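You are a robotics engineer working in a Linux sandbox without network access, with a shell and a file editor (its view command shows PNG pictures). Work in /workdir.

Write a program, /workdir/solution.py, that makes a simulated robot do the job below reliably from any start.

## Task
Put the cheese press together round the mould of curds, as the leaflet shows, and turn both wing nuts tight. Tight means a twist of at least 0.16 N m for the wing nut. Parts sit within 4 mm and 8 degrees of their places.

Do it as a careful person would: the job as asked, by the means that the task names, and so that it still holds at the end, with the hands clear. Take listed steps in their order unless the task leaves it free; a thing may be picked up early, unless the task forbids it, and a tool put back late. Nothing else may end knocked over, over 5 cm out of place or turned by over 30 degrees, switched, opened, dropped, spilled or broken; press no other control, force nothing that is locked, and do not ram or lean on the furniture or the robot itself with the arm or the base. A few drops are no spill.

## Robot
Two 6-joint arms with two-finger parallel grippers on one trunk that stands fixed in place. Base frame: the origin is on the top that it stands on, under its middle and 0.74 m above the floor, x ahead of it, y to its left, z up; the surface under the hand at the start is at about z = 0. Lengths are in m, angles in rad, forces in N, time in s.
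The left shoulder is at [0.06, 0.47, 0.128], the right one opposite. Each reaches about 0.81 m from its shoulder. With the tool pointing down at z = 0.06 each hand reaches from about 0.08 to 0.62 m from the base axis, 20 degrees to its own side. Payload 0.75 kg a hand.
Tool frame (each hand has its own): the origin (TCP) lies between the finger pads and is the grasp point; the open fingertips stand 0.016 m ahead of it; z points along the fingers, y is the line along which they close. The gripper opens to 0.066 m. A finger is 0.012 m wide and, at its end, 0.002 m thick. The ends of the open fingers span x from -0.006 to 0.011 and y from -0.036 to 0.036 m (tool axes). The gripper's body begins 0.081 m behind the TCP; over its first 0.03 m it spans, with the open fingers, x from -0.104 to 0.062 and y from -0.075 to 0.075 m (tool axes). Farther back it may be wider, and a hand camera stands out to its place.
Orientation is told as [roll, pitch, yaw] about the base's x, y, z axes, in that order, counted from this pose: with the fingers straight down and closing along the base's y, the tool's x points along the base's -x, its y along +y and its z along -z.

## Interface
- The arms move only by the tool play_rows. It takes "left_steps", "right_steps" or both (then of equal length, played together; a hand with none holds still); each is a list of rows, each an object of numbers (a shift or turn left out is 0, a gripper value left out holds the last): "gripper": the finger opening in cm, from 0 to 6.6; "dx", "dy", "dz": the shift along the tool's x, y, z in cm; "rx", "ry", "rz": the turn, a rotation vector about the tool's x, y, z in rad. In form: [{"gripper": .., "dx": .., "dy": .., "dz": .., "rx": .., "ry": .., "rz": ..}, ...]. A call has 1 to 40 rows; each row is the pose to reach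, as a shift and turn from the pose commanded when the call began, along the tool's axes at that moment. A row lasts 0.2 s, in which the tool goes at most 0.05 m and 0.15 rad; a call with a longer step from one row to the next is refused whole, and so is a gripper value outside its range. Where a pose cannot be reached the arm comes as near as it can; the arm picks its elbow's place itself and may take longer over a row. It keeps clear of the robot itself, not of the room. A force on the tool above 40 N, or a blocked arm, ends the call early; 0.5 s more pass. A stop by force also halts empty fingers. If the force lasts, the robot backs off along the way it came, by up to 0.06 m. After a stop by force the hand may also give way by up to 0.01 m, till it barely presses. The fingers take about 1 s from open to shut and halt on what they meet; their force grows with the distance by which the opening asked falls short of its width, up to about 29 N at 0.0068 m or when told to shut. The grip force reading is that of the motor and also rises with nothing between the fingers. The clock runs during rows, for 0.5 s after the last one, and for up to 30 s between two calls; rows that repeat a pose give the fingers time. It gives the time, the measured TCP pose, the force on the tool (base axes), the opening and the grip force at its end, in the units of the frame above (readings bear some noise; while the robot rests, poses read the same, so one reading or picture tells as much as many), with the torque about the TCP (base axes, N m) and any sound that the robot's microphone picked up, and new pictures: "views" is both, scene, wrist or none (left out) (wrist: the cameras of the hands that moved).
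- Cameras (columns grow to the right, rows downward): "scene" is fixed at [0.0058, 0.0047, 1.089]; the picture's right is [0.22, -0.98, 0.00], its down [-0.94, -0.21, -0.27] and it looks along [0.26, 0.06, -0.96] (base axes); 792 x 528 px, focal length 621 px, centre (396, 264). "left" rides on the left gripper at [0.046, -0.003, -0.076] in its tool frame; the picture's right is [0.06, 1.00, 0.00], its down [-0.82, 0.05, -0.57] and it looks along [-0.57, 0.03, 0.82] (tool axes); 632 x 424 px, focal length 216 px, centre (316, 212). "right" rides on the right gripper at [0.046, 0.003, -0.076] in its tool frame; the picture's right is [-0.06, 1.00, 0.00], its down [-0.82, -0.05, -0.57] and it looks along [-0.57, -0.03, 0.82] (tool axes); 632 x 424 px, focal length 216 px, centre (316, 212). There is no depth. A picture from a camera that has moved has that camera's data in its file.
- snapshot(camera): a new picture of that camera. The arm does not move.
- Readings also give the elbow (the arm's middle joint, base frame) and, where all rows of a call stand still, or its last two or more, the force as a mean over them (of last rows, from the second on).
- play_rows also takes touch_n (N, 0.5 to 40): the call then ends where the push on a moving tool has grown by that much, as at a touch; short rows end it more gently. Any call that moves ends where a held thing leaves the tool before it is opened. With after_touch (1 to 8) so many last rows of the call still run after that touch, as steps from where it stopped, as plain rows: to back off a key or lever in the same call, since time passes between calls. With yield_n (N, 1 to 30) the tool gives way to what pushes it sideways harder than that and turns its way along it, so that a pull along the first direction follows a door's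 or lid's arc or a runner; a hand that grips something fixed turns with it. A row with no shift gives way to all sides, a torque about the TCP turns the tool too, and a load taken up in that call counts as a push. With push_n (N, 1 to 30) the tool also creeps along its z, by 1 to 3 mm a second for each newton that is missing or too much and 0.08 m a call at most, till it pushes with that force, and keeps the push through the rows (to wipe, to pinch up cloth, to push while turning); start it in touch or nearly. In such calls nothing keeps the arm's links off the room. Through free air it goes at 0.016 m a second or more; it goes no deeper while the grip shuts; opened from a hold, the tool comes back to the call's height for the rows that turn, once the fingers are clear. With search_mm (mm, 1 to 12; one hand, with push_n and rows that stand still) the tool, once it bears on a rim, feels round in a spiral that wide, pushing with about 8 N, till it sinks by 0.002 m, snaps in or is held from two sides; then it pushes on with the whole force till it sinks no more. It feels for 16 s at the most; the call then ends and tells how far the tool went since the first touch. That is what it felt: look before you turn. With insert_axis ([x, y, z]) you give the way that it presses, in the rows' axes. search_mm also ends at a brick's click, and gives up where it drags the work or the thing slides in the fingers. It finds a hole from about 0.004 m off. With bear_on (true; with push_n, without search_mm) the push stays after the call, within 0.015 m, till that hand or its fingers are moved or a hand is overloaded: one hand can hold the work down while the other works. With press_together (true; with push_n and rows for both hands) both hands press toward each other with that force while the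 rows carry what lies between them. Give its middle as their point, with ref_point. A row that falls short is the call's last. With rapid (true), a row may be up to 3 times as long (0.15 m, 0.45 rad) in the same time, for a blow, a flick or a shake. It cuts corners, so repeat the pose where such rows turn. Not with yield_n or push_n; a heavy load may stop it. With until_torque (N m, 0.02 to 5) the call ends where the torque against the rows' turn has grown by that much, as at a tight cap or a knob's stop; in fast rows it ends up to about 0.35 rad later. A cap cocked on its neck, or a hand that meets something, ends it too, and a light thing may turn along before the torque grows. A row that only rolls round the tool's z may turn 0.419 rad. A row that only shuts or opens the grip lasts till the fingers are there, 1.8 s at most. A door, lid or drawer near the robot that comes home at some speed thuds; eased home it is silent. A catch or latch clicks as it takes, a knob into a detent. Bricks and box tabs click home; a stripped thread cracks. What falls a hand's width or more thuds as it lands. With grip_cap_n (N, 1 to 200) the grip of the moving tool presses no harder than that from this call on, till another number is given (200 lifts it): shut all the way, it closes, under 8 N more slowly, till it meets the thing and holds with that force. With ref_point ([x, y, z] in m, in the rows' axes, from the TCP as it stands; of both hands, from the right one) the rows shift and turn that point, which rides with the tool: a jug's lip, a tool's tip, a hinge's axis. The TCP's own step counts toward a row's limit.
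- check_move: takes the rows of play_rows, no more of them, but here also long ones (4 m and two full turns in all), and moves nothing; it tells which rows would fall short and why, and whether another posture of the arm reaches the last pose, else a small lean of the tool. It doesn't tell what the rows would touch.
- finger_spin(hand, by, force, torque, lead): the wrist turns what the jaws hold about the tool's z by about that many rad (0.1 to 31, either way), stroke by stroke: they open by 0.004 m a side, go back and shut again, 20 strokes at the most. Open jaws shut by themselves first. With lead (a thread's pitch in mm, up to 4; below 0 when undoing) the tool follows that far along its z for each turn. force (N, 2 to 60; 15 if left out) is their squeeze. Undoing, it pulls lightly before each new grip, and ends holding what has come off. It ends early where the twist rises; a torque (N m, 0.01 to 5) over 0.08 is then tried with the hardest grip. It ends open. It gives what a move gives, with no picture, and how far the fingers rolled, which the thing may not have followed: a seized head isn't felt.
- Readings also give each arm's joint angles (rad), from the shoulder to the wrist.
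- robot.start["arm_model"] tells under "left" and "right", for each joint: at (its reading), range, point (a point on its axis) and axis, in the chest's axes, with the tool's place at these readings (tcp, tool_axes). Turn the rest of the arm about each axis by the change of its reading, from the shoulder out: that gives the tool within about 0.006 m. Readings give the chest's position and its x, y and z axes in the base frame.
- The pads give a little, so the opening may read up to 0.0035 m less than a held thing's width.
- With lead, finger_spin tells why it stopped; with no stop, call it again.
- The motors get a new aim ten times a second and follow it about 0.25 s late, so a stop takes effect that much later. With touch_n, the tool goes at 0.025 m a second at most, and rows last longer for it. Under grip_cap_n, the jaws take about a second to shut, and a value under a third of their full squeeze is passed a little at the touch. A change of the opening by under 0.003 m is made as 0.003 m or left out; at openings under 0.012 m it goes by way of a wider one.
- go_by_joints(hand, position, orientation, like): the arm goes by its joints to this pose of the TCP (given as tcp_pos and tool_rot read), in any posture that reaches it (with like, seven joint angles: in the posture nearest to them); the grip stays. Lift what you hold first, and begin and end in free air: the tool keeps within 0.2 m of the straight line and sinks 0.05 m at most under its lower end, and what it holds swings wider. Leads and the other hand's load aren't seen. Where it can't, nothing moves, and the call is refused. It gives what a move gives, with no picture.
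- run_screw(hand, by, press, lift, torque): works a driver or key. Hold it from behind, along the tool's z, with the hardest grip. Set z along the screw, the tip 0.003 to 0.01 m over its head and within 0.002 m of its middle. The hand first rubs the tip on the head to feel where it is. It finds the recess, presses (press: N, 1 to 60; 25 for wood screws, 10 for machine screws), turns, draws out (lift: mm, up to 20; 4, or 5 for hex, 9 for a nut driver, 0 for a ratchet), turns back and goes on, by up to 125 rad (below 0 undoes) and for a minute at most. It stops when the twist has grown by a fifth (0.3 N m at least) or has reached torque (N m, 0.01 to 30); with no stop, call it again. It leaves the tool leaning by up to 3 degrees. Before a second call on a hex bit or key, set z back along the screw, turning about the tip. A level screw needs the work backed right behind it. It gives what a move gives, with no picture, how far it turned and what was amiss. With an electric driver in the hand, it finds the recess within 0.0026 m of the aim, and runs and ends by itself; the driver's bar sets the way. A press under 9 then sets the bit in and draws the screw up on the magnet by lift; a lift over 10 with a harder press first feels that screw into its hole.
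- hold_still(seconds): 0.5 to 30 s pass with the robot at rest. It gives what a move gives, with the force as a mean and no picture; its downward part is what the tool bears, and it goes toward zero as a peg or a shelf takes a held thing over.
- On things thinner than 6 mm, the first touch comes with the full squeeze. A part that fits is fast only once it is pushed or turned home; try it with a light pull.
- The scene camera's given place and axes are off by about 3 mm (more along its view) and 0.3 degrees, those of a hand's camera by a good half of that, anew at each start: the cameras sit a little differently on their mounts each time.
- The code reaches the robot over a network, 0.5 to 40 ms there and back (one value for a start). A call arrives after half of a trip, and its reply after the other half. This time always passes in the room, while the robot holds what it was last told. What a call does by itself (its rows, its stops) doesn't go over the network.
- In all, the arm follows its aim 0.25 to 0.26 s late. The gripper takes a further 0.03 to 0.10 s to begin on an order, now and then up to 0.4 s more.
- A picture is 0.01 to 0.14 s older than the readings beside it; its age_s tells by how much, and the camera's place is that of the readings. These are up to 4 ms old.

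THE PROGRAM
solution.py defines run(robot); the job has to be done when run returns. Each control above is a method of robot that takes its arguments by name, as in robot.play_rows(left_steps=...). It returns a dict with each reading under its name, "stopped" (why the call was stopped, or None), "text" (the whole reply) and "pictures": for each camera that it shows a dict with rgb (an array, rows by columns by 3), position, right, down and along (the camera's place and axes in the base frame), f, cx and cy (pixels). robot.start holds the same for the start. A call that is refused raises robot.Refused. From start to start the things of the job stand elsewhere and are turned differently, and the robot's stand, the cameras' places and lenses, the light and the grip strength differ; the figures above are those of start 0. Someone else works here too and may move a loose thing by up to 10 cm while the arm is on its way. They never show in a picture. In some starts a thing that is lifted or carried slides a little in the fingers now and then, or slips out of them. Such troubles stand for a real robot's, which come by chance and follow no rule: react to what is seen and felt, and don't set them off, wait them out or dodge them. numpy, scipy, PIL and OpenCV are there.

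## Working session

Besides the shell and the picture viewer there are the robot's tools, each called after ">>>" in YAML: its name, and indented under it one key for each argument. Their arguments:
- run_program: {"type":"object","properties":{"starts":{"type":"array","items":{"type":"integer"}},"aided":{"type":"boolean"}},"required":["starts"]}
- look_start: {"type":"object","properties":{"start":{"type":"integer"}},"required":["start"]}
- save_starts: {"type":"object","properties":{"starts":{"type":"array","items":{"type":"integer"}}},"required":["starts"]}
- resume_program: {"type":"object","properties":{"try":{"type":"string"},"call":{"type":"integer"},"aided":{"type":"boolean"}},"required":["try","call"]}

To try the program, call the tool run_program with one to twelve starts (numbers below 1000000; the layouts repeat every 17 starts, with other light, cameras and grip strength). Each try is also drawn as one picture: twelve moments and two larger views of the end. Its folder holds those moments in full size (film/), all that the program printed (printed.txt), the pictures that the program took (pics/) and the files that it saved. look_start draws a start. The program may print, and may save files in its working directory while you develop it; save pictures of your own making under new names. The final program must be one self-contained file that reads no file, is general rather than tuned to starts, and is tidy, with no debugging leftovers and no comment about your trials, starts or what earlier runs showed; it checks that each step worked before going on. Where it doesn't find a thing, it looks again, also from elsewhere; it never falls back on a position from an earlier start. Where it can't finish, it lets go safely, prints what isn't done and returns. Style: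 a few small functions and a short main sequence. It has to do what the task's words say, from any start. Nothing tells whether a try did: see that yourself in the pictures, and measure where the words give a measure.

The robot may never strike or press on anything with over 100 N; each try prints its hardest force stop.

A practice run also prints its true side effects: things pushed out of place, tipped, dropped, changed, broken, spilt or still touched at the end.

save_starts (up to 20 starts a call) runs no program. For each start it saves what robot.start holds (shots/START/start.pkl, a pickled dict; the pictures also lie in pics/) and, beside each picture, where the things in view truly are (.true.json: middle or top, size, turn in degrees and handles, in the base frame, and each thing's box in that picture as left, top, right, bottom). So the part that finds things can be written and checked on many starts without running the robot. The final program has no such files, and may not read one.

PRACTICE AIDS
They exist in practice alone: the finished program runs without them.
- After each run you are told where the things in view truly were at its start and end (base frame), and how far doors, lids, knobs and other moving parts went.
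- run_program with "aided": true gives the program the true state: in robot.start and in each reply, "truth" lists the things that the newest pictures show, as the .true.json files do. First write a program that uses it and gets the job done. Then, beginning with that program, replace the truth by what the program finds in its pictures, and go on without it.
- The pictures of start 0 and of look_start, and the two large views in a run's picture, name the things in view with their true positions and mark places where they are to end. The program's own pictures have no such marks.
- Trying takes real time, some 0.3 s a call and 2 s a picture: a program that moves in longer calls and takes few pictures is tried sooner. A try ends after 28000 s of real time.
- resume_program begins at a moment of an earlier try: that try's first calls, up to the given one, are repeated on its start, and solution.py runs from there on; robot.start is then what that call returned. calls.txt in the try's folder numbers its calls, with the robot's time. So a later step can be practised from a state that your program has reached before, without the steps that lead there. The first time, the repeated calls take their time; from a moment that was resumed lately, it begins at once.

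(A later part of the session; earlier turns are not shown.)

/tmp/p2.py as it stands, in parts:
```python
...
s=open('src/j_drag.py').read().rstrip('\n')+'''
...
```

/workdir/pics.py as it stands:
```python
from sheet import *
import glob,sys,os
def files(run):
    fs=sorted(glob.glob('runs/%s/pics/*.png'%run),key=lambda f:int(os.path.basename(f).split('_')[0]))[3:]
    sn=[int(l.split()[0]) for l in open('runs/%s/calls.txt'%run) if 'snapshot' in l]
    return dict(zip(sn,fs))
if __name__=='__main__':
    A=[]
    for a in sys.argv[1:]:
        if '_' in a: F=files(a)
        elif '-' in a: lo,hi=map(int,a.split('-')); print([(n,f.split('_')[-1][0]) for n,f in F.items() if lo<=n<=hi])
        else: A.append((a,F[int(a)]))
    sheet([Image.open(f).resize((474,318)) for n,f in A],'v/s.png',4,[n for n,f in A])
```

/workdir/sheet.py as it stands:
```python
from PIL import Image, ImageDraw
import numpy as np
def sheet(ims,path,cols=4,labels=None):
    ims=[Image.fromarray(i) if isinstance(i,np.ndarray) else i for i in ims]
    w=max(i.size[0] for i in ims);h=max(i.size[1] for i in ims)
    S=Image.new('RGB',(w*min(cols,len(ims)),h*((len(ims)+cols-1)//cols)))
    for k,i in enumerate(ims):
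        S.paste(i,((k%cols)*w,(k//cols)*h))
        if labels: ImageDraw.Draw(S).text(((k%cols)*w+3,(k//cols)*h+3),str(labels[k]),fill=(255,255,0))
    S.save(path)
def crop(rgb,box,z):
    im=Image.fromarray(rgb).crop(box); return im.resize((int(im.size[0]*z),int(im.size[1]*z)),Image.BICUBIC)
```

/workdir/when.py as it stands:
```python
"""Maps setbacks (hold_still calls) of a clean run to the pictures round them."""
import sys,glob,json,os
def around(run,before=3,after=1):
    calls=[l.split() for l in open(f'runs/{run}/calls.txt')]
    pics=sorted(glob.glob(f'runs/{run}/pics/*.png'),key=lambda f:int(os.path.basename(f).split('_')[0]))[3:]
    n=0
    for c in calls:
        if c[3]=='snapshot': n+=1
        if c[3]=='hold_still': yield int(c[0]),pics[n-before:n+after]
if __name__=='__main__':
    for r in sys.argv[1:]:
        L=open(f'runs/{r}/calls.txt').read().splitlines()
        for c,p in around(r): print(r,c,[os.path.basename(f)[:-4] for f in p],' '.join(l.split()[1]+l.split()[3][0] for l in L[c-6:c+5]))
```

>>> run_program:
  starts: [116,117,118,119,120,121,122,123,124,125,126,127]

```text
start 116: the program ran to its end; ended at 2740 s after 1700 calls; force stops 0; side effects: none; picture: runs/067_start116/film.png
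truly, at the start (base frame, m): cheese press base middle [0.205, 0.041, 0.1], turned -97.0 degrees; drip tray middle [0.373, 0.204, 0.007], turned -91.0 degrees; draining dish middle [0.202, 0.266, 0.011], turned -88.0 degrees; curd mould middle [0.146, -0.204, 0.035], turned -7.0 degrees; wooden follower middle [0.308, -0.406, 0.015], turned -114.0 degrees; pusher block middle [0.315, -0.169, 0.017], turned -9.0 degrees; pressure bar middle [0.339, -0.002, 0.01], turned -83.0 degrees; pressure gauge middle [0.305, 0.375, 0.036], turned -90.0 degrees; press spring middle [0.061, 0.053, 0.015], turned 67.0 degrees; brass collar middle [-0.001, 0.223, 0.004], turned 152.0 degrees; press spring middle [0.058, -0.172, 0.015], turned -69.0 degrees; brass collar middle [0.006, -0.127, 0.004], turned -168.0 degrees; wing nut middle [0.096, 0.22, 0.008], turned 95.0 degrees; wing nut middle [0.196, -0.367, 0.008], turned -16.0 degrees; leaflet middle [0.593, -0.007, 0.133], turned -90.0 degrees
truly, at the end (base frame, m): cheese press base middle [0.212, 0.041, 0.1], turned -99.0 degrees; drip tray middle [0.213, 0.04, 0.037], turned -172.0 degrees; draining dish middle [0.214, 0.041, 0.044], turned -98.0 degrees; curd mould middle [0.213, 0.041, 0.073], turned 43.0 degrees; wooden follower middle [0.213, 0.041, 0.101], turned -139.0 degrees; pusher block middle [0.212, 0.041, 0.115], turned -2.0 degrees; pressure bar middle [0.213, 0.041, 0.142], turned -99.0 degrees; pressure gauge middle [0.213, 0.041, 0.166], turned -99.0 degrees; press spring middle [0.227, 0.128, 0.167], turned 64.0 degrees; brass collar middle [0.227, 0.128, 0.186], turned -165.0 degrees; press spring middle [0.199, -0.046, 0.167], turned -145.0 degrees; brass collar middle [0.199, -0.046, 0.186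], turned 93.0 degrees; wing nut middle [0.226, 0.128, 0.202], turned 109.0 degrees; wing nut middle [0.198, -0.046, 0.202], turned 33.0 degrees; dairy towel middle [0.58, -0.37, 0.008], turned -82.0 degrees
Setback: the collar does not lie as it did
The press is put together and both wing nuts are tight.

start 117: the program ran to its end; ended at 3010 s after 1834 calls; force stops 0; side effects: none; picture: runs/067_start117/film.png
truly, at the start (base frame, m): cheese press base middle [0.379, 0.015, 0.1], turned -95.0 degrees; drip tray middle [0.548, 0.365, 0.007], turned 155.0 degrees; draining dish middle [0.245, 0.245, 0.011], turned 2.0 degrees; curd mould middle [0.262, -0.25, 0.035], turned -100.0 degrees; wooden follower middle [0.418, -0.179, 0.015], turned -81.0 degrees; pusher block middle [0.383, -0.298, 0.017], turned -168.0 degrees; pressure bar middle [0.168, 0.002, 0.01], turned 107.0 degrees; press spring middle [0.332, 0.432, 0.015], turned 24.0 degrees; brass collar middle [0.363, 0.195, 0.004], turned -82.0 degrees; press spring middle [0.069, -0.132, 0.015], turned -52.0 degrees; brass collar middle [0.486, -0.391, 0.004], turned -27.0 degrees; wing nut middle [0.499, 0.181, 0.008], turned 160.0 degrees; wing nut middle [0.076, -0.072, 0.008], turned 63.0 degrees; leaflet middle [0.658, 0.027, 0.133], turned -91.0 degrees
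truly, at the end (base frame, m): cheese press base middle [0.378, 0.001, 0.1], turned -90.0 degrees; drip tray middle [0.378, 0.001, 0.037], turned 157.0 degrees; draining dish middle [0.38, 0.001, 0.044], turned -73.0 degrees; curd mould middle [0.38, 0.001, 0.073], turned -23.0 degrees; wooden follower middle [0.38, 0.002, 0.101], turned -83.0 degrees; pusher block middle [0.38, 0.002, 0.115], turned -140.0 degrees; pressure bar middle [0.378, 0.001, 0.142], turned 90.0 degrees; pressure gauge middle [0.379, 0.001, 0.166], turned -90.0 degrees; press spring middle [0.378, 0.088, 0.167], turned -95.0 degrees; brass collar middle [0.378, 0.089, 0.186], turned -99.0 degrees; press spring middle [0.378, -0.088, 0.167], turned -161.0 degrees; brass collar middle [0.378, -0.087, 0.186], turned 24.0 degrees; wing nut middle [0.379, 0.089, 0.202], turned -78.0 degrees; wing nut middle [0.378, -0.087, 0.202], turned -144.0 degrees
Setback: the tray does not lie as it did
The press is put together and both wing nuts are tight.

start 118: the program ran to its end; ended at 2703 s after 1326 calls; force stops 0; side effects: none; picture: runs/067_start118/film.png
truly, at the start (base frame, m): cheese press base middle [0.325, -0.003, 0.1], turned -91.0 degrees; drip tray middle [0.469, 0.219, 0.007], turned -78.0 degrees; draining dish middle [0.259, 0.192, 0.011], turned -96.0 degrees; curd mould middle [0.494, -0.042, 0.035], turned -14.0 degrees; wooden follower middle [0.442, -0.249, 0.015], turned -79.0 degrees; pusher block middle [0.218, -0.293, 0.017], turned 161.0 degrees; pressure bar middle [0.196, -0.007, 0.01], turned 94.0 degrees; pressure gauge middle [0.405, 0.325, 0.036], turned -90.0 degrees; press spring middle [0.135, 0.121, 0.015], turned -107.0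 degrees; brass collar middle [0.156, 0.29, 0.004], turned -57.0 degrees; press spring middle [0.075, -0.056, 0.015], turned 171.0 degrees; brass collar middle [0.032, -0.276, 0.004], turned -58.0 degrees; wing nut middle [0.264, 0.324, 0.008], turned 131.0 degrees; wing nut middle [0.11, -0.107, 0.008], turned 115.0 degrees; leaflet middle [0.685, -0.054, 0.133], turned -92.0 degrees
truly, at the end (base frame, m): cheese press base middle [0.325, -0.003, 0.1], turned -91.0 degrees; drip tray middle [0.324, -0.002, 0.037], turned -128.0 degrees; draining dish middle [0.324, -0.003, 0.044], turned -128.0 degrees; curd mould middle [0.325, -0.003, 0.073], turned -63.0 degrees; wooden follower middle [0.324, -0.004, 0.101], turned -57.0 degrees; pusher block middle [0.324, -0.004, 0.115], turned 86.0 degrees; pressure bar middle [0.325, -0.004, 0.142], turned 89.0 degrees; pressure gauge middle [0.416, 0.295, 0.016], turned 180.0 degrees; press spring middle [0.135, 0.121, 0.015], turned -107.0 degrees; brass collar middle [0.156, 0.29, 0.004], turned -57.0 degrees; press spring middle [0.075, -0.056, 0.015], turned 171.0 degrees; brass collar middle [0.032, -0.276, 0.004], turned -58.0 degrees; wing nut middle [0.264, 0.324, 0.008], turned 131.0 degrees; wing nut middle [0.11, -0.107, 0.008], turned 115.0 degrees
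Setback: the right arm was stopped in row 4 (right hand): the held thing left the tool; the commanded pose is now the measured one
Setback: the left arm was at the end of its reach
Setback: no way is found to bring the gauge to its place
Setback: no way is found to bring the gauge to its place
Setback: the gauge does not lie as it did
Setback: the gauge does not lie as it did
Setback: no way is found to bring the gauge to its place
Setback: the gauge does not lie as it did
Setback: no way is found to bring the gauge to its place
Setback: no way is found to bring the gauge to its place
Setback: no way is found to bring the gauge to its place
Not done: fit the gauge, fit the springs, fit the collars, start the wing nuts, centre the mould, tighten the wing nuts, leave the press where it stood

start 119: the program ran to its end; ended at 3135 s after 1867 calls; force stops 0; side effects: none; picture: runs/067_start119/film.png
truly, at the start (base frame, m): cheese press base middle [0.403, 0.064, 0.1], turned -2.0 degrees; drip tray middle [0.453, 0.24, 0.007], turned -72.0 degrees; draining dish middle [0.222, 0.278, 0.011], turned -42.0 degrees; curd mould middle [0.354, -0.346, 0.035], turned 22.0 degrees; wooden follower middle [0.465, -0.198, 0.015], turned -154.0 degrees; pusher block middle [0.073, -0.169, 0.017], turned 125.0 degrees; pressure bar middle [0.213, -0.013, 0.01], turned -100.0 degrees; pressure gauge middle [0.405, 0.375, 0.036], turned -90.0 degrees; press spring middle [0.336, 0.482, 0.015], turned -72.0 degrees; brass collar middle [0.28, 0.445, 0.004], turned -169.0 degrees; press spring middle [0.414, -0.068, 0.015], turned 82.0 degrees; brass collar middle [0.08, -0.07, 0.004], turned -104.0 degrees; wing nut middle [0.115, 0.049, 0.008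], turned -165.0 degrees; wing nut middle [0.217, -0.264, 0.008], turned -19.0 degrees
truly, at the end (base frame, m): cheese press base middle [0.377, 0.071, 0.1], turned -1.0 degrees; drip tray middle [0.378, 0.071, 0.037], turned -40.0 degrees; draining dish middle [0.377, 0.069, 0.044], turned 50.0 degrees; curd mould middle [0.377, 0.069, 0.073], turned -36.0 degrees; wooden follower middle [0.376, 0.069, 0.101], turned -153.0 degrees; pusher block middle [0.376, 0.068, 0.115], turned 142.0 degrees; pressure bar middle [0.376, 0.071, 0.142], turned -1.0 degrees; pressure gauge middle [0.376, 0.071, 0.166], turned 179.0 degrees; press spring middle [0.464, 0.07, 0.167], turned -29.0 degrees; brass collar middle [0.288, 0.072, 0.186], turned -121.0 degrees; press spring middle [0.288, 0.072, 0.167], turned 49.0 degrees; brass collar middle [0.464, 0.07, 0.186], turned 0.0 degrees; wing nut middle [0.289, 0.072, 0.202], turned 136.0 degrees; wing nut middle [0.465, 0.069, 0.202], turned -24.0 degrees
The press is put together and both wing nuts are tight.

start 120: the program ran to its end; ended at 3136 s after 1985 calls; force stops 0; side effects: none; picture: runs/067_start120/film.png
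truly, at the start (base frame, m): cheese press base middle [0.486, -0.084, 0.1], turned 78.0 degrees; drip tray middle [0.457, 0.138, 0.007], turned 91.0 degrees; draining dish middle [0.276, 0.071, 0.011], turned -29.0 degrees; curd mould middle [0.284, -0.281, 0.035], turned -124.0 degrees; wooden follower middle [0.484, -0.296, 0.015], turned -120.0 degrees; pusher block middle [0.144, -0.302, 0.017], turned -39.0 degrees; pressure bar middle [0.229, -0.139, 0.01], turned -20.0 degrees; pressure gauge middle [0.405, 0.275, 0.036], turned -90.0 degrees; press spring middle [0.573, 0.28, 0.015], turned 46.0 degrees; brass collar middle [0.212, 0.283, 0.004], turned 25.0 degrees; press spring middle [0.466, -0.459, 0.015], turned -92.0 degrees; brass collar middle [0.276, -0.396, 0.004], turned 17.0 degrees; wing nut middle [0.297, 0.212, 0.008], turned -168.0 degrees; wing nut middle [0.364, -0.391, 0.008], turned 64.0 degrees; leaflet middle [0.694, -0.07, 0.133], turned -90.0 degrees
truly, at the end (base frame, m): cheese press base middle [0.483, -0.106, 0.1], turned 86.0 degrees; drip tray middle [0.483, -0.106, 0.037], turned 26.0 degrees; draining dish middle [0.484, -0.107, 0.044], turned -45.0 degrees; curd mould middle [0.484, -0.108, 0.073], turned -55.0 degrees; wooden follower middle [0.484, -0.108, 0.101], turned -80.0 degrees; pusher block middle [0.484, -0.108, 0.115], turned 19.0 degrees; pressure bar middle [0.483, -0.107, 0.142], turned 86.0 degrees; pressure gauge middle [0.483, -0.107, 0.166], turned -94.0 degrees; press spring middle [0.489, -0.019, 0.167], turned 82.0 degrees; brass collar middle [0.489, -0.019, 0.186], turned 137.0 degrees; press spring middle [0.477, -0.195, 0.167], turned 2.0 degrees; brass collar middle [0.477, -0.195, 0.186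], turned 133.0 degrees; wing nut middle [0.489, -0.018, 0.202], turned -87.0 degrees; wing nut middle [0.478, -0.194, 0.202], turned 77.0 degrees
Setback: the right arm was stopped in row 4 (right hand): the held thing left the tool; the commanded pose is now the measured one
The press is put together and both wing nuts are tight.

start 121: the program ran to its end; ended at 2960 s after 1795 calls; force stops 0; side effects: none; picture: runs/067_start121/film.png
truly, at the start (base frame, m): cheese press base middle [0.311, -0.083, 0.1], turned -89.0 degrees; drip tray middle [0.375, 0.164, 0.007], turned -90.0 degrees; draining dish middle [0.202, 0.143, 0.011], turned -75.0 degrees; curd mould middle [0.114, -0.304, 0.035], turned -169.0 degrees; wooden follower middle [0.271, -0.285, 0.015], turned -60.0 degrees; pusher block middle [0.458, -0.126, 0.017], turned -49.0 degrees; pressure bar middle [0.179, -0.066, 0.01], turned 78.0 degrees; pressure gauge middle [0.355, 0.275, 0.036], turned -90.0 degrees; press spring middle [0.418, 0.034, 0.015], turned 34.0 degrees; brass collar middle [0.214, 0.339, 0.004], turned -116.0 degrees; press spring middle [0.411, -0.255, 0.015], turned 88.0 degrees; wing nut middle [0.481, 0.003, 0.008], turned -138.0 degrees; wing nut middle [0.241, -0.435, 0.008], turned -110.0 degrees; leaflet middle [0.625, -0.062, 0.133], turned -91.0 degrees
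truly, at the end (base frame, m): cheese press base middle [0.321, -0.063, 0.1], turned -91.0 degrees; drip tray middle [0.32, -0.063, 0.037], turned -76.0 degrees; draining dish middle [0.321, -0.062, 0.044], turned -108.0 degrees; curd mould middle [0.321, -0.062, 0.073], turned -81.0 degrees; wooden follower middle [0.321, -0.062, 0.101], turned -47.0 degrees; pusher block middle [0.322, -0.062, 0.115], turned -2.0 degrees; pressure bar middle [0.321, -0.062, 0.142], turned 89.0 degrees; pressure gauge middle [0.321, -0.062, 0.166], turned -91.0 degrees; press spring middle [0.323, 0.026, 0.167], turned 89.0 degrees; brass collar middle [0.322, 0.026, 0.186], turned -21.0 degrees; press spring middle [0.32, -0.15, 0.167], turned 44.0 degrees; brass collar middle [0.32, -0.15, 0.186], turned 124.0 degrees; wing nut middle [0.322, 0.025, 0.202], turned -82.0 degrees; wing nut middle [0.319, -0.151, 0.202], turned -147.0 degrees; dairy towel middle [0.63, -0.47, 0.008], turned -82.0 degrees
Setback: the tray does not lie as it did
The press is put together and both wing nuts are tight.

start 122: the program ran to its end; ended at 2805 s after 1745 calls; force stops 0; side effects: none; picture: runs/067_start122/film.png
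truly, at the start (base frame, m): cheese press base middle [0.312, 0.037, 0.1], turned -179.0 degrees; drip tray middle [0.396, 0.199, 0.007], turned -98.0 degrees; draining dish middle [0.127, 0.29, 0.011], turned 20.0 degrees; curd mould middle [0.305, -0.336, 0.035], turned -154.0 degrees; wooden follower middle [0.467, -0.117, 0.015], turned 119.0 degrees; pusher block middle [0.006, -0.275, 0.017], turned -96.0 degrees; pressure bar middle [0.12, -0.053, 0.01], turned -99.0 degrees; pressure gauge middle [0.355, 0.325, 0.036], turned -90.0 degrees; press spring middle [0.292, 0.246, 0.015], turned 165.0 degrees; brass collar middle [0.088, 0.155, 0.004], turned 104.0 degrees; press spring middle [0.092, -0.286, 0.015], turned 3.0 degrees; brass collar middle [0.25, -0.088, 0.004], turned -62.0 degrees; wing nut middle [0.306, 0.4, 0.008], turned -176.0 degrees; wing nut middle [0.441, -0.283, 0.008], turned -44.0 degrees; leaflet middle [0.644, -0.02, 0.133], turned -90.0 degrees
truly, at the end (base frame, m): cheese press base middle [0.315, 0.05, 0.1], turned -178.0 degrees; drip tray middle [0.316, 0.05, 0.037], turned -65.0 degrees; draining dish middle [0.316, 0.05, 0.044], turned 157.0 degrees; curd mould middle [0.316, 0.05, 0.073], turned 161.0 degrees; wooden follower middle [0.317, 0.051, 0.101], turned 121.0 degrees; pusher block middle [0.317, 0.051, 0.115], turned 60.0 degrees; pressure bar middle [0.315, 0.05, 0.142], turned 2.0 degrees; pressure gauge middle [0.316, 0.05, 0.166], turned -178.0 degrees; press spring middle [0.404, 0.053, 0.167], turned -131.0 degrees; brass collar middle [0.403, 0.053, 0.186], turned -156.0 degrees; press spring middle [0.228, 0.046, 0.167], turned -140.0 degrees; brass collar middle [0.227, 0.046, 0.186], turned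 -87.0 degrees; wing nut middle [0.227, 0.047, 0.202], turned -98.0 degrees; wing nut middle [0.403, 0.053, 0.202], turned -77.0 degrees; dairy towel middle [0.63, -0.42, 0.008], turned -82.0 degrees
The press is put together and both wing nuts are tight.

start 123: the program ran to its end; ended at 3102 s after 1928 calls; force stops 0; side effects: none; picture: runs/067_start123/film.png
truly, at the start (base frame, m): cheese press base middle [0.377, 0.032, 0.1], turned -89.0 degrees; drip tray middle [0.502, 0.229, 0.007], turned 2.0 degrees; draining dish middle [0.289, 0.317, 0.011], turned 86.0 degrees; curd mould middle [0.308, -0.179, 0.035], turned -85.0 degrees; wooden follower middle [0.525, 0.035, 0.015], turned 82.0 degrees; pusher block middle [0.49, -0.202, 0.017], turned -107.0 degrees; pressure bar middle [0.255, 0.089, 0.01], turned -87.0 degrees; pressure gauge middle [0.405, 0.375, 0.036], turned -90.0 degrees; press spring middle [0.285, 0.458, 0.015], turned 81.0 degrees; brass collar middle [0.165, 0.041, 0.004], turned -114.0 degrees; press spring middle [0.246, -0.357, 0.015], turned -89.0 degrees; brass collar middle [0.348, -0.311, 0.004], turned 37.0 degrees; wing nut middle [0.19, 0.361, 0.008], turned 162.0 degrees; wing nut middle [0.101, -0.064, 0.008], turned -57.0 degrees; leaflet middle [0.693, -0.017, 0.133], turned -89.0 degrees
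truly, at the end (base frame, m): cheese press base middle [0.374, 0.029, 0.1], turned -91.0 degrees; drip tray middle [0.374, 0.029, 0.037], turned 15.0 degrees; draining dish middle [0.376, 0.029, 0.044], turned -24.0 degrees; curd mould middle [0.376, 0.028, 0.073], turned -24.0 degrees; wooden follower middle [0.376, 0.028, 0.101], turned 157.0 degrees; pusher block middle [0.377, 0.028, 0.115], turned 159.0 degrees; pressure bar middle [0.374, 0.028, 0.142], turned -91.0 degrees; pressure gauge middle [0.373, 0.028, 0.166], turned -91.0 degrees; press spring middle [0.375, 0.116, 0.167], turned -61.0 degrees; brass collar middle [0.375, 0.116, 0.186], turned -91.0 degrees; press spring middle [0.372, -0.06, 0.167], turned 46.0 degrees; brass collar middle [0.372, -0.059, 0.186], turned -7.0 degrees; wing nut middle [0.376, 0.117, 0.202], turned -16.0 degrees; wing nut middle [0.373, -0.059, 0.202], turned -99.0 degrees
The press is put together and both wing nuts are tight.

start 124: the program ran to its end; ended at 4472 s after 1478 calls; force stops 0; side effects: none; picture: runs/067_start124/film.png
truly, at the start (base frame, m): cheese press base middle [0.268, 0.017, 0.1], turned -90.0 degrees; drip tray middle [0.551, 0.378, 0.007], turned 179.0 degrees; draining dish middle [0.169, 0.317, 0.011], turned 104.0 degrees; curd mould middle [0.282, -0.239, 0.035], turned 174.0 degrees; wooden follower middle [0.451, 0.049, 0.015], turned 95.0 degrees; pusher block middle [0.409, -0.203, 0.017], turned -161.0 degrees; pressure bar middle [0.114, 0.094, 0.01], turned 108.0 degrees; pressure gauge middle [0.355, 0.375, 0.036], turned -90.0 degrees; press spring middle [0.321, 0.202, 0.015], turned -83.0 degrees; brass collar middle [0.467, 0.137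, 0.004], turned 171.0 degrees; press spring middle [0.025, -0.14, 0.015], turned -132.0 degrees; brass collar middle [0.123, -0.157, 0.004], turned -57.0 degrees; wing nut middle [0.378, 0.18, 0.008], turned -155.0 degrees; wing nut middle [0.212, -0.33, 0.008], turned 28.0 degrees; leaflet middle [0.636, -0.008, 0.133], turned -93.0 degrees
truly, at the end (base frame, m): cheese press base middle [0.268, 0.017, 0.1], turned -90.0 degrees; drip tray middle [0.267, 0.017, 0.037], turned 152.0 degrees; draining dish middle [0.267, 0.017, 0.044], turned 1.0 degrees; curd mould middle [0.267, 0.017, 0.073], turned -128.0 degrees; wooden follower middle [0.267, 0.016, 0.101], turned 84.0 degrees; pusher block middle [0.268, 0.016, 0.115], turned -131.0 degrees; pressure bar middle [0.268, 0.018, 0.142], turned 91.0 degrees; pressure gauge middle [0.268, 0.017, 0.166], turned -89.0 degrees; press spring middle [0.267, 0.105, 0.167], turned -66.0 degrees; brass collar middle [0.267, 0.105, 0.186], turned 106.0 degrees; press spring middle [0.268, -0.071, 0.167], turned -115.0 degrees; brass collar middle [0.268, -0.071, 0.186], turned -119.0 degrees; wing nut middle [0.311, 0.1, 0.038], turned 158.0 degrees; wing nut middle [0.212, -0.33, 0.008], turned 28.0 degrees
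Setback: the left arm was stopped in row 1 (left hand): the held thing left the tool; the commanded pose is now the measured one
Setback: the nut does not show where it was put
Setback: the nut does not show where it was put
Setback: the nut does not show where it was put
Setback: the nut does not show where it was put
Setback: the nut does not show where it was put
Setback: the nut does not show where it was put
Setback: the nut does not show where it was put
Setback: the nut does not show where it was put
Setback: the nut does not show where it was put
Not done: start the wing nuts, centre the mould, tighten the wing nuts, leave the press where it stood

start 125: the program ran to its end; ended at 2884 s after 1799 calls; force stops 0; side effects: none; picture: runs/067_start125/film.png
truly, at the start (base frame, m): cheese press base middle [0.405, -0.042, 0.1], turned -3.0 degrees; drip tray middle [0.446, 0.144, 0.007], turned -52.0 degrees; draining dish middle [0.22, 0.145, 0.011], turned -2.0 degrees; curd mould middle [0.337, -0.201, 0.035], turned -89.0 degrees; wooden follower middle [0.427, -0.446, 0.015], turned 134.0 degrees; pusher block middle [0.05, -0.217, 0.017], turned 46.0 degrees; pressure bar middle [0.215, -0.07, 0.01], turned -90.0 degrees; pressure gauge middle [0.405, 0.275, 0.036], turned -90.0 degrees; brass collar middle [0.205, 0.316, 0.004], turned -131.0 degrees; press spring middle [0.449, -0.242, 0.015], turned 157.0 degrees; brass collar middle [0.121, -0.151, 0.004], turned -29.0 degrees; wing nut middle [0.012, 0.128, 0.008], turned 139.0 degrees; wing nut middle [0.258, 0.016, 0.008], turned 104.0 degrees; leaflet middle [0.678, -0.068, 0.133], turned -88.0 degrees
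truly, at the end (base frame, m): cheese press base middle [0.393, -0.067, 0.1], turned -3.0 degrees; drip tray middle [0.393, -0.068, 0.037], turned 5.0 degrees; draining dish middle [0.393, -0.067, 0.044], turned -32.0 degrees; curd mould middle [0.393, -0.067, 0.073], turned -136.0 degrees; wooden follower middle [0.394, -0.067, 0.101], turned 148.0 degrees; pusher block middle [0.394, -0.066, 0.115], turned -91.0 degrees; pressure bar middle [0.393, -0.068, 0.142], turned 176.0 degrees; pressure gauge middle [0.393, -0.068, 0.166], turned 176.0 degrees; press spring middle [0.305, -0.063, 0.167], turned -19.0 degrees; brass collar middle [0.305, -0.062, 0.186], turned -54.0 degrees; press spring middle [0.481, -0.073, 0.167], turned 90.0 degrees; brass collar middle [0.481, -0.073, 0.186], turned -154.0 degrees; wing nut middle [0.305, -0.062, 0.202], turned -72.0 degrees; wing nut middle [0.481, -0.072, 0.202], turned -118.0 degrees
The press is put together and both wing nuts are tight.

start 126: the program ran to its end; ended at 2787 s after 1770 calls; force stops 0; side effects: none; picture: runs/067_start126/film.png
truly, at the start (base frame, m): cheese press base middle [0.346, -0.06, 0.1], turned -92.0 degrees; drip tray middle [0.462, 0.14, 0.007], turned 84.0 degrees; draining dish middle [0.284, 0.168, 0.011], turned -72.0 degrees; curd mould middle [0.509, -0.079, 0.035], turned -53.0 degrees; wooden follower middle [0.278, -0.515, 0.015], turned -51.0 degrees; pusher block middle [0.4, -0.347, 0.017], turned -29.0 degrees; pressure bar middle [0.161, -0.158, 0.01], turned 51.0 degrees; pressure gauge middle [0.405, 0.275, 0.036], turned -90.0 degrees; press spring middle [0.145, 0.298, 0.015], turned -56.0 degrees; brass collar middle [0.149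, 0.159, 0.004], turned 143.0 degrees; press spring middle [0.335, -0.229, 0.015], turned -109.0 degrees; brass collar middle [0.217, -0.31, 0.004], turned 177.0 degrees; wing nut middle [0.536, 0.264, 0.008], turned -31.0 degrees; wing nut middle [0.295, -0.393, 0.008], turned 125.0 degrees
truly, at the end (base frame, m): cheese press base middle [0.354, -0.038, 0.1], turned -92.0 degrees; drip tray middle [0.354, -0.04, 0.037], turned 67.0 degrees; draining dish middle [0.355, -0.038, 0.044], turned -151.0 degrees; curd mould middle [0.354, -0.038, 0.073], turned -40.0 degrees; wooden follower middle [0.354, -0.038, 0.101], turned 4.0 degrees; pusher block middle [0.354, -0.037, 0.115], turned 16.0 degrees; pressure bar middle [0.354, -0.037, 0.142], turned 88.0 degrees; pressure gauge middle [0.354, -0.037, 0.166], turned -92.0 degrees; press spring middle [0.357, 0.051, 0.167], turned 168.0 degrees; brass collar middle [0.358, 0.05, 0.186], turned 76.0 degrees; press spring middle [0.351, -0.125, 0.167], turned -123.0 degrees; brass collar middle [0.351, -0.125, 0.186], turned 179.0 degrees; wing nut middle [0.357, 0.05, 0.202], turned -44.0 degrees; wing nut middle [0.351, -0.126, 0.202], turned -118.0 degrees
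Setback: the right arm was stopped in row 4 (right hand): the held thing left the tool; the commanded pose is now the measured one
The press is put together and both wing nuts are tight.

start 127: the program ran to its end; ended at 2861 s after 1760 calls; force stops 0; side effects: none; picture: runs/067_start127/film.png
truly, at the start (base frame, m): cheese press base middle [0.326, -0.056, 0.1], turned 171.0 degrees; drip tray middle [0.449, 0.13, 0.007], turned -104.0 degrees; draining dish middle [0.282, 0.133, 0.011], turned -72.0 degrees; curd mould middle [0.281, -0.317, 0.035], turned -81.0 degrees; wooden follower middle [0.427, -0.238, 0.015], turned 2.0 degrees; pusher block middle [0.08, -0.286, 0.017], turned 102.0 degrees; pressure bar middle [0.162, -0.075, 0.01], turned -91.0 degrees; pressure gauge middle [0.355, 0.275, 0.036], turned -90.0 degrees; press spring middle [0.089, 0.231, 0.015], turned -39.0 degrees; brass collar middle [0.1, 0.275, 0.004], turned -11.0 degrees; press spring middle [0.372, -0.468, 0.015], turned 125.0 degrees; brass collar middle [0.083, -0.04, 0.004], turned -153.0 degrees; wing nut middle [0.174, 0.113, 0.008], turned 139.0 degrees; wing nut middle [0.186, -0.42, 0.008], turned 12.0 degrees; leaflet middle [0.644, -0.071, 0.133], turned -89.0 degrees; dairy towel middle [0.63, -0.47, 0.008], turned -82.0 degrees
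truly, at the end (base frame, m): cheese press base middle [0.332, -0.061, 0.1], turned 168.0 degrees; drip tray middle [0.332, -0.061, 0.037], turned -103.0 degrees; draining dish middle [0.332, -0.061, 0.044], turned -16.0 degrees; curd mould middle [0.333, -0.061, 0.073], turned -155.0 degrees; wooden follower middle [0.334, -0.061, 0.101], turned 3.0 degrees; pusher block middle [0.334, -0.061, 0.115], turned 61.0 degrees; pressure bar middle [0.333, -0.061, 0.142], turned 168.0 degrees; pressure gauge middle [0.334, -0.061, 0.166], turned 168.0 degrees; brass collar middle [0.247, -0.042, 0.186], turned 122.0 degrees; press spring middle [0.419, -0.08, 0.167], turned -107.0 degrees; brass collar middle [0.419, -0.08, 0.186], turned 148.0 degrees; wing nut middle [0.246, -0.042, 0.202], turned -100.0 degrees; wing nut middle [0.418, -0.08, 0.202], turned -115.0 degrees; dairy towel middle [0.63, -0.47, 0.008], turned -82.0 degrees
The press is put together and both wing nuts are tight.
```

```bash
cd /workdir && python when.py 067_start118 | cut -c1-200; python when.py 067_start124 | head -2 | cut -c1-200; python - <<'E'
from pics import *
import subprocess
for r,lo,hi in (('067_start118',520,1330),('067_start124',850,1080)):
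    F=files(r); print(r,' '.join('%d%s'%(n,f.split('_')[-1][0]) for n,f in F.items() if lo<=n<=hi))
E
```

```text
067_start118 298 ['320_right', '324_right', '326_right', '345_scene'] 677.2p 678.4p 679.3p 680.6p 682.5p 684.0h 684.9p 685.8p 687.6p 688.3g 691.3p
067_start118 1055 ['1015_left', '1017_right', '1022_right', '1130_scene'] 1667.0p 1667.7p 1668.4p 1669.2p 1670.0p 1671.5h 1672.2p 1673.2p 1674.7p 1675.4g 1676.2g
067_start118 1082 ['1132_left', '1134_left', '1136_left', '1139_scene'] 1713.4p 1713.4s 1719.8p 1719.9s 1726.1p 1732.1h 1732.1s 1737.0p 1737.1s 1744.0p 1744.0s
067_start118 1089 ['1139_scene', '1141_left', '1143_left', '1146_scene'] 1737.0p 1737.1s 1744.0p 1744.0s 1750.2p 1757.0h 1757.1s 1763.0p 1763.0s 1769.4p 1769.4s
067_start118 1112 ['1161_left', '1163_left', '1167_left', '1174_scene'] 1828.8s 1836.6p 1836.8c 1843.2p 1843.3s 1844.8h 1845.8p 1846.7p 1848.4p 1849.2g 1855.7p
067_start118 1130 ['1179_left', '1181_left', '1185_left', '1192_scene'] 1882.5s 1890.1p 1890.5c 1896.5p 1896.6s 1898.2h 1899.1p 1900.0p 1901.8p 1902.5g 1909.7p
067_start118 1150 ['1200_left', '1202_left', '1204_left', '1207_scene'] 1947.4p 1947.4s 1949.8p 1949.9s 1956.3p 1962.8h 1962.8s 1968.8p 1968.8s 1974.9p 1975.0s
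067_start118 1235 ['1286_left', '1288_left', '1292_left', '1299_scene'] 2306.3s 2315.5p 2315.7c 2320.5p 2320.5s 2322.1h 2323.0p 2324.0p 2325.7p 2326.4g 2331.2p
067_start118 1261 ['1313_scene', '1315_left', '1317_left', '1320_scene'] 2398.4p 2398.4s 2406.0p 2406.0s 2412.1p 2419.1h 2419.1s 2424.8p 2424.8s 2430.2p 2430.3s
067_start118 1311 ['1364_left', '1366_left', '1368_left', '1371_scene'] 2629.1p 2629.1s 2635.6p 2635.6s 2641.2p 2648.4h 2648.4s 2653.1p 2653.2s 2659.3p 2659.3s
067_start118 1326 ['1379_scene', '1381_left', '1383_left'] 2684.4p 2684.4s 2690.5p 2690.5s 2696.5p 2702.9h
067_start124 854 ['891_left', '894_right', '898_right', '914_scene'] 1766.7p 1767.4p 1768.2p 1768.9p 1769.8p 1771.3h 1772.2p 1773.2p 1774.9p 1775.7g 1779.6p
067_start124 917 ['970_right', '971_left', '972_right', '985_scene'] 2063.7p 2065.4p 2065.5s 2067.2s 2068.1s 2070.8h 2071.5p 2072.5p 2074.2p 2075.0g 2075.7p
067_start118 525r 530r 533l 537l 576r 580l 584s 586l 590l 592l 611l 614l 617r 621r 722l 725l 730r 734r 826l 830l 832r 836r 950l 960l 962r 967r 1074s 1076l 1078l 1080l 1083s 1085l 1087l 1090s 1092l 1094l 1096s 1098l 1100l 1102l 1105l 1107l 1111l 1118s 1120l 1123l 1125l 1129l 1136s 1138l 1140l 1142s 1144l 1146l 1148l 1151s 1153l 1155l 1157s 1159l 1161l 1163s 1165l 1167l 1169l 1171l 1174r 1176r 1178r 1180r 1183l 1185l 1187l 1189l 1192r 1194r 1197l 1200l 1202l 1204l 1206l 1208l 1210l 1212l 1215r 1217r 1220l 1222l 1224s 1226l 1228l 1230l 1234l 1241s 1243l 1245l 1247s 1249l 1251l 1253l 1255s 1257l 1259l 1262s 1264l 1266l 1268s 1270l 1273l 1275s 1277l 1279l 1281l 1284r 1286r 1289l 1291l 1294r 1296r 1299r 1302r 1305l 1307l 1309l 1312s 1314l 1316l 1318l 1320s 1322l 1324l
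067_start124 860s 861s 863r 866l 868l 870s 871s 873r 875r 878l 880l 883r 885r 888l 890l 893r 896r 899r 901r 904l 907l 909s 911l 914r 915l 916r 929s 930s 932r 935l 937l 939s 940s 942r 944r 947l 949l 952r 954r 957l 959l 962r 965r 968l 970l 972s 974l 977r 978l 979r 992s 993s 995r 998l 1000l 1002s 1003s 1005r 1007r 1010l 1012l 1015r 1017r 1019r 1021r 1024l 1026l 1029r 1031r 1034l 1036l 1038s 1040l 1043r 1044l 1045r 1058s 1059s 1061r 1064l 1066l 1068s 1069s 1071r 1073r 1076l 1078l
```

```bash
cd /workdir && python - <<'E'
from pics import *
A=files('067_start118'); B=files('067_start124')
nb=[n for n in B if n<854][-8:]
print(nb)
L=[(A,n) for n in (592,611,614,617,621,722,725,730,734,962,967,1076)]+[(B,n) for n in nb[2:]+[911,914]]
sheet([Image.open(F[n]).resize((474,318)) for F,n in L],'v/s.png',4,[str(n) for F,n in L])
E
sed -n 835,856p runs/067_start124/calls.txt | tr '\n' ';'; sed -n 1036,1075p runs/067_start118/calls.txt | tr '\n' ';' | sed 's/ s play_rows/p/g'
```

```text
[812, 815, 819, 821, 835, 838, 841, 845]
835 1714.5 s snapshot;836 1715.5 s play_rows;837 1716.2 s play_rows;838 1716.2 s snapshot;839 1726.3 s play_rows;840 1727.2 s play_rows;841 1727.3 s snapshot;842 1737.1 s play_rows;843 1745.6 s play_rows;844 1750.5 s play_rows;845 1750.6 s snapshot;846 1760.5 s play_rows;847 1765.2 s play_rows;848 1765.9 s play_rows;849 1766.7 s play_rows;850 1767.4 s play_rows;851 1768.2 s play_rows;852 1768.9 s play_rows;853 1769.8 s play_rows;854 1771.3 s hold_still;855 1772.2 s play_rows;856 1773.2 s play_rows;1036 1656.6p;1037 1657.3p;1038 1658.2p;1039 1658.9p;1040 1659.6p;1041 1660.3p;1042 1661.1p;1043 1661.8p;1044 1662.5p;1045 1663.3p;1046 1664.1p;1047 1664.8p;1048 1665.5p;1049 1666.2p;1050 1667.0p;1051 1667.7p;1052 1668.4p;1053 1669.2p;1054 1670.0p;1055 1671.5 s hold_still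;1056 1672.2p;1057 1673.2p;1058 1674.7p;1059 1675.4 s go_by_joints;1060 1676.2 s go_by_joints;1061 1683.8p;1062 1687.7p;1063 1688.7p;1064 1689.4p;1065 1690.2p;1066 1690.9p;1067 1691.7p;1068 1692.4p;1069 1693.1p;1070 1694.0p;1071 1695.0p;1072 1696.3p;1073 1700.8p;1074 1700.9 s snapshot;1075 1704.4p;
```

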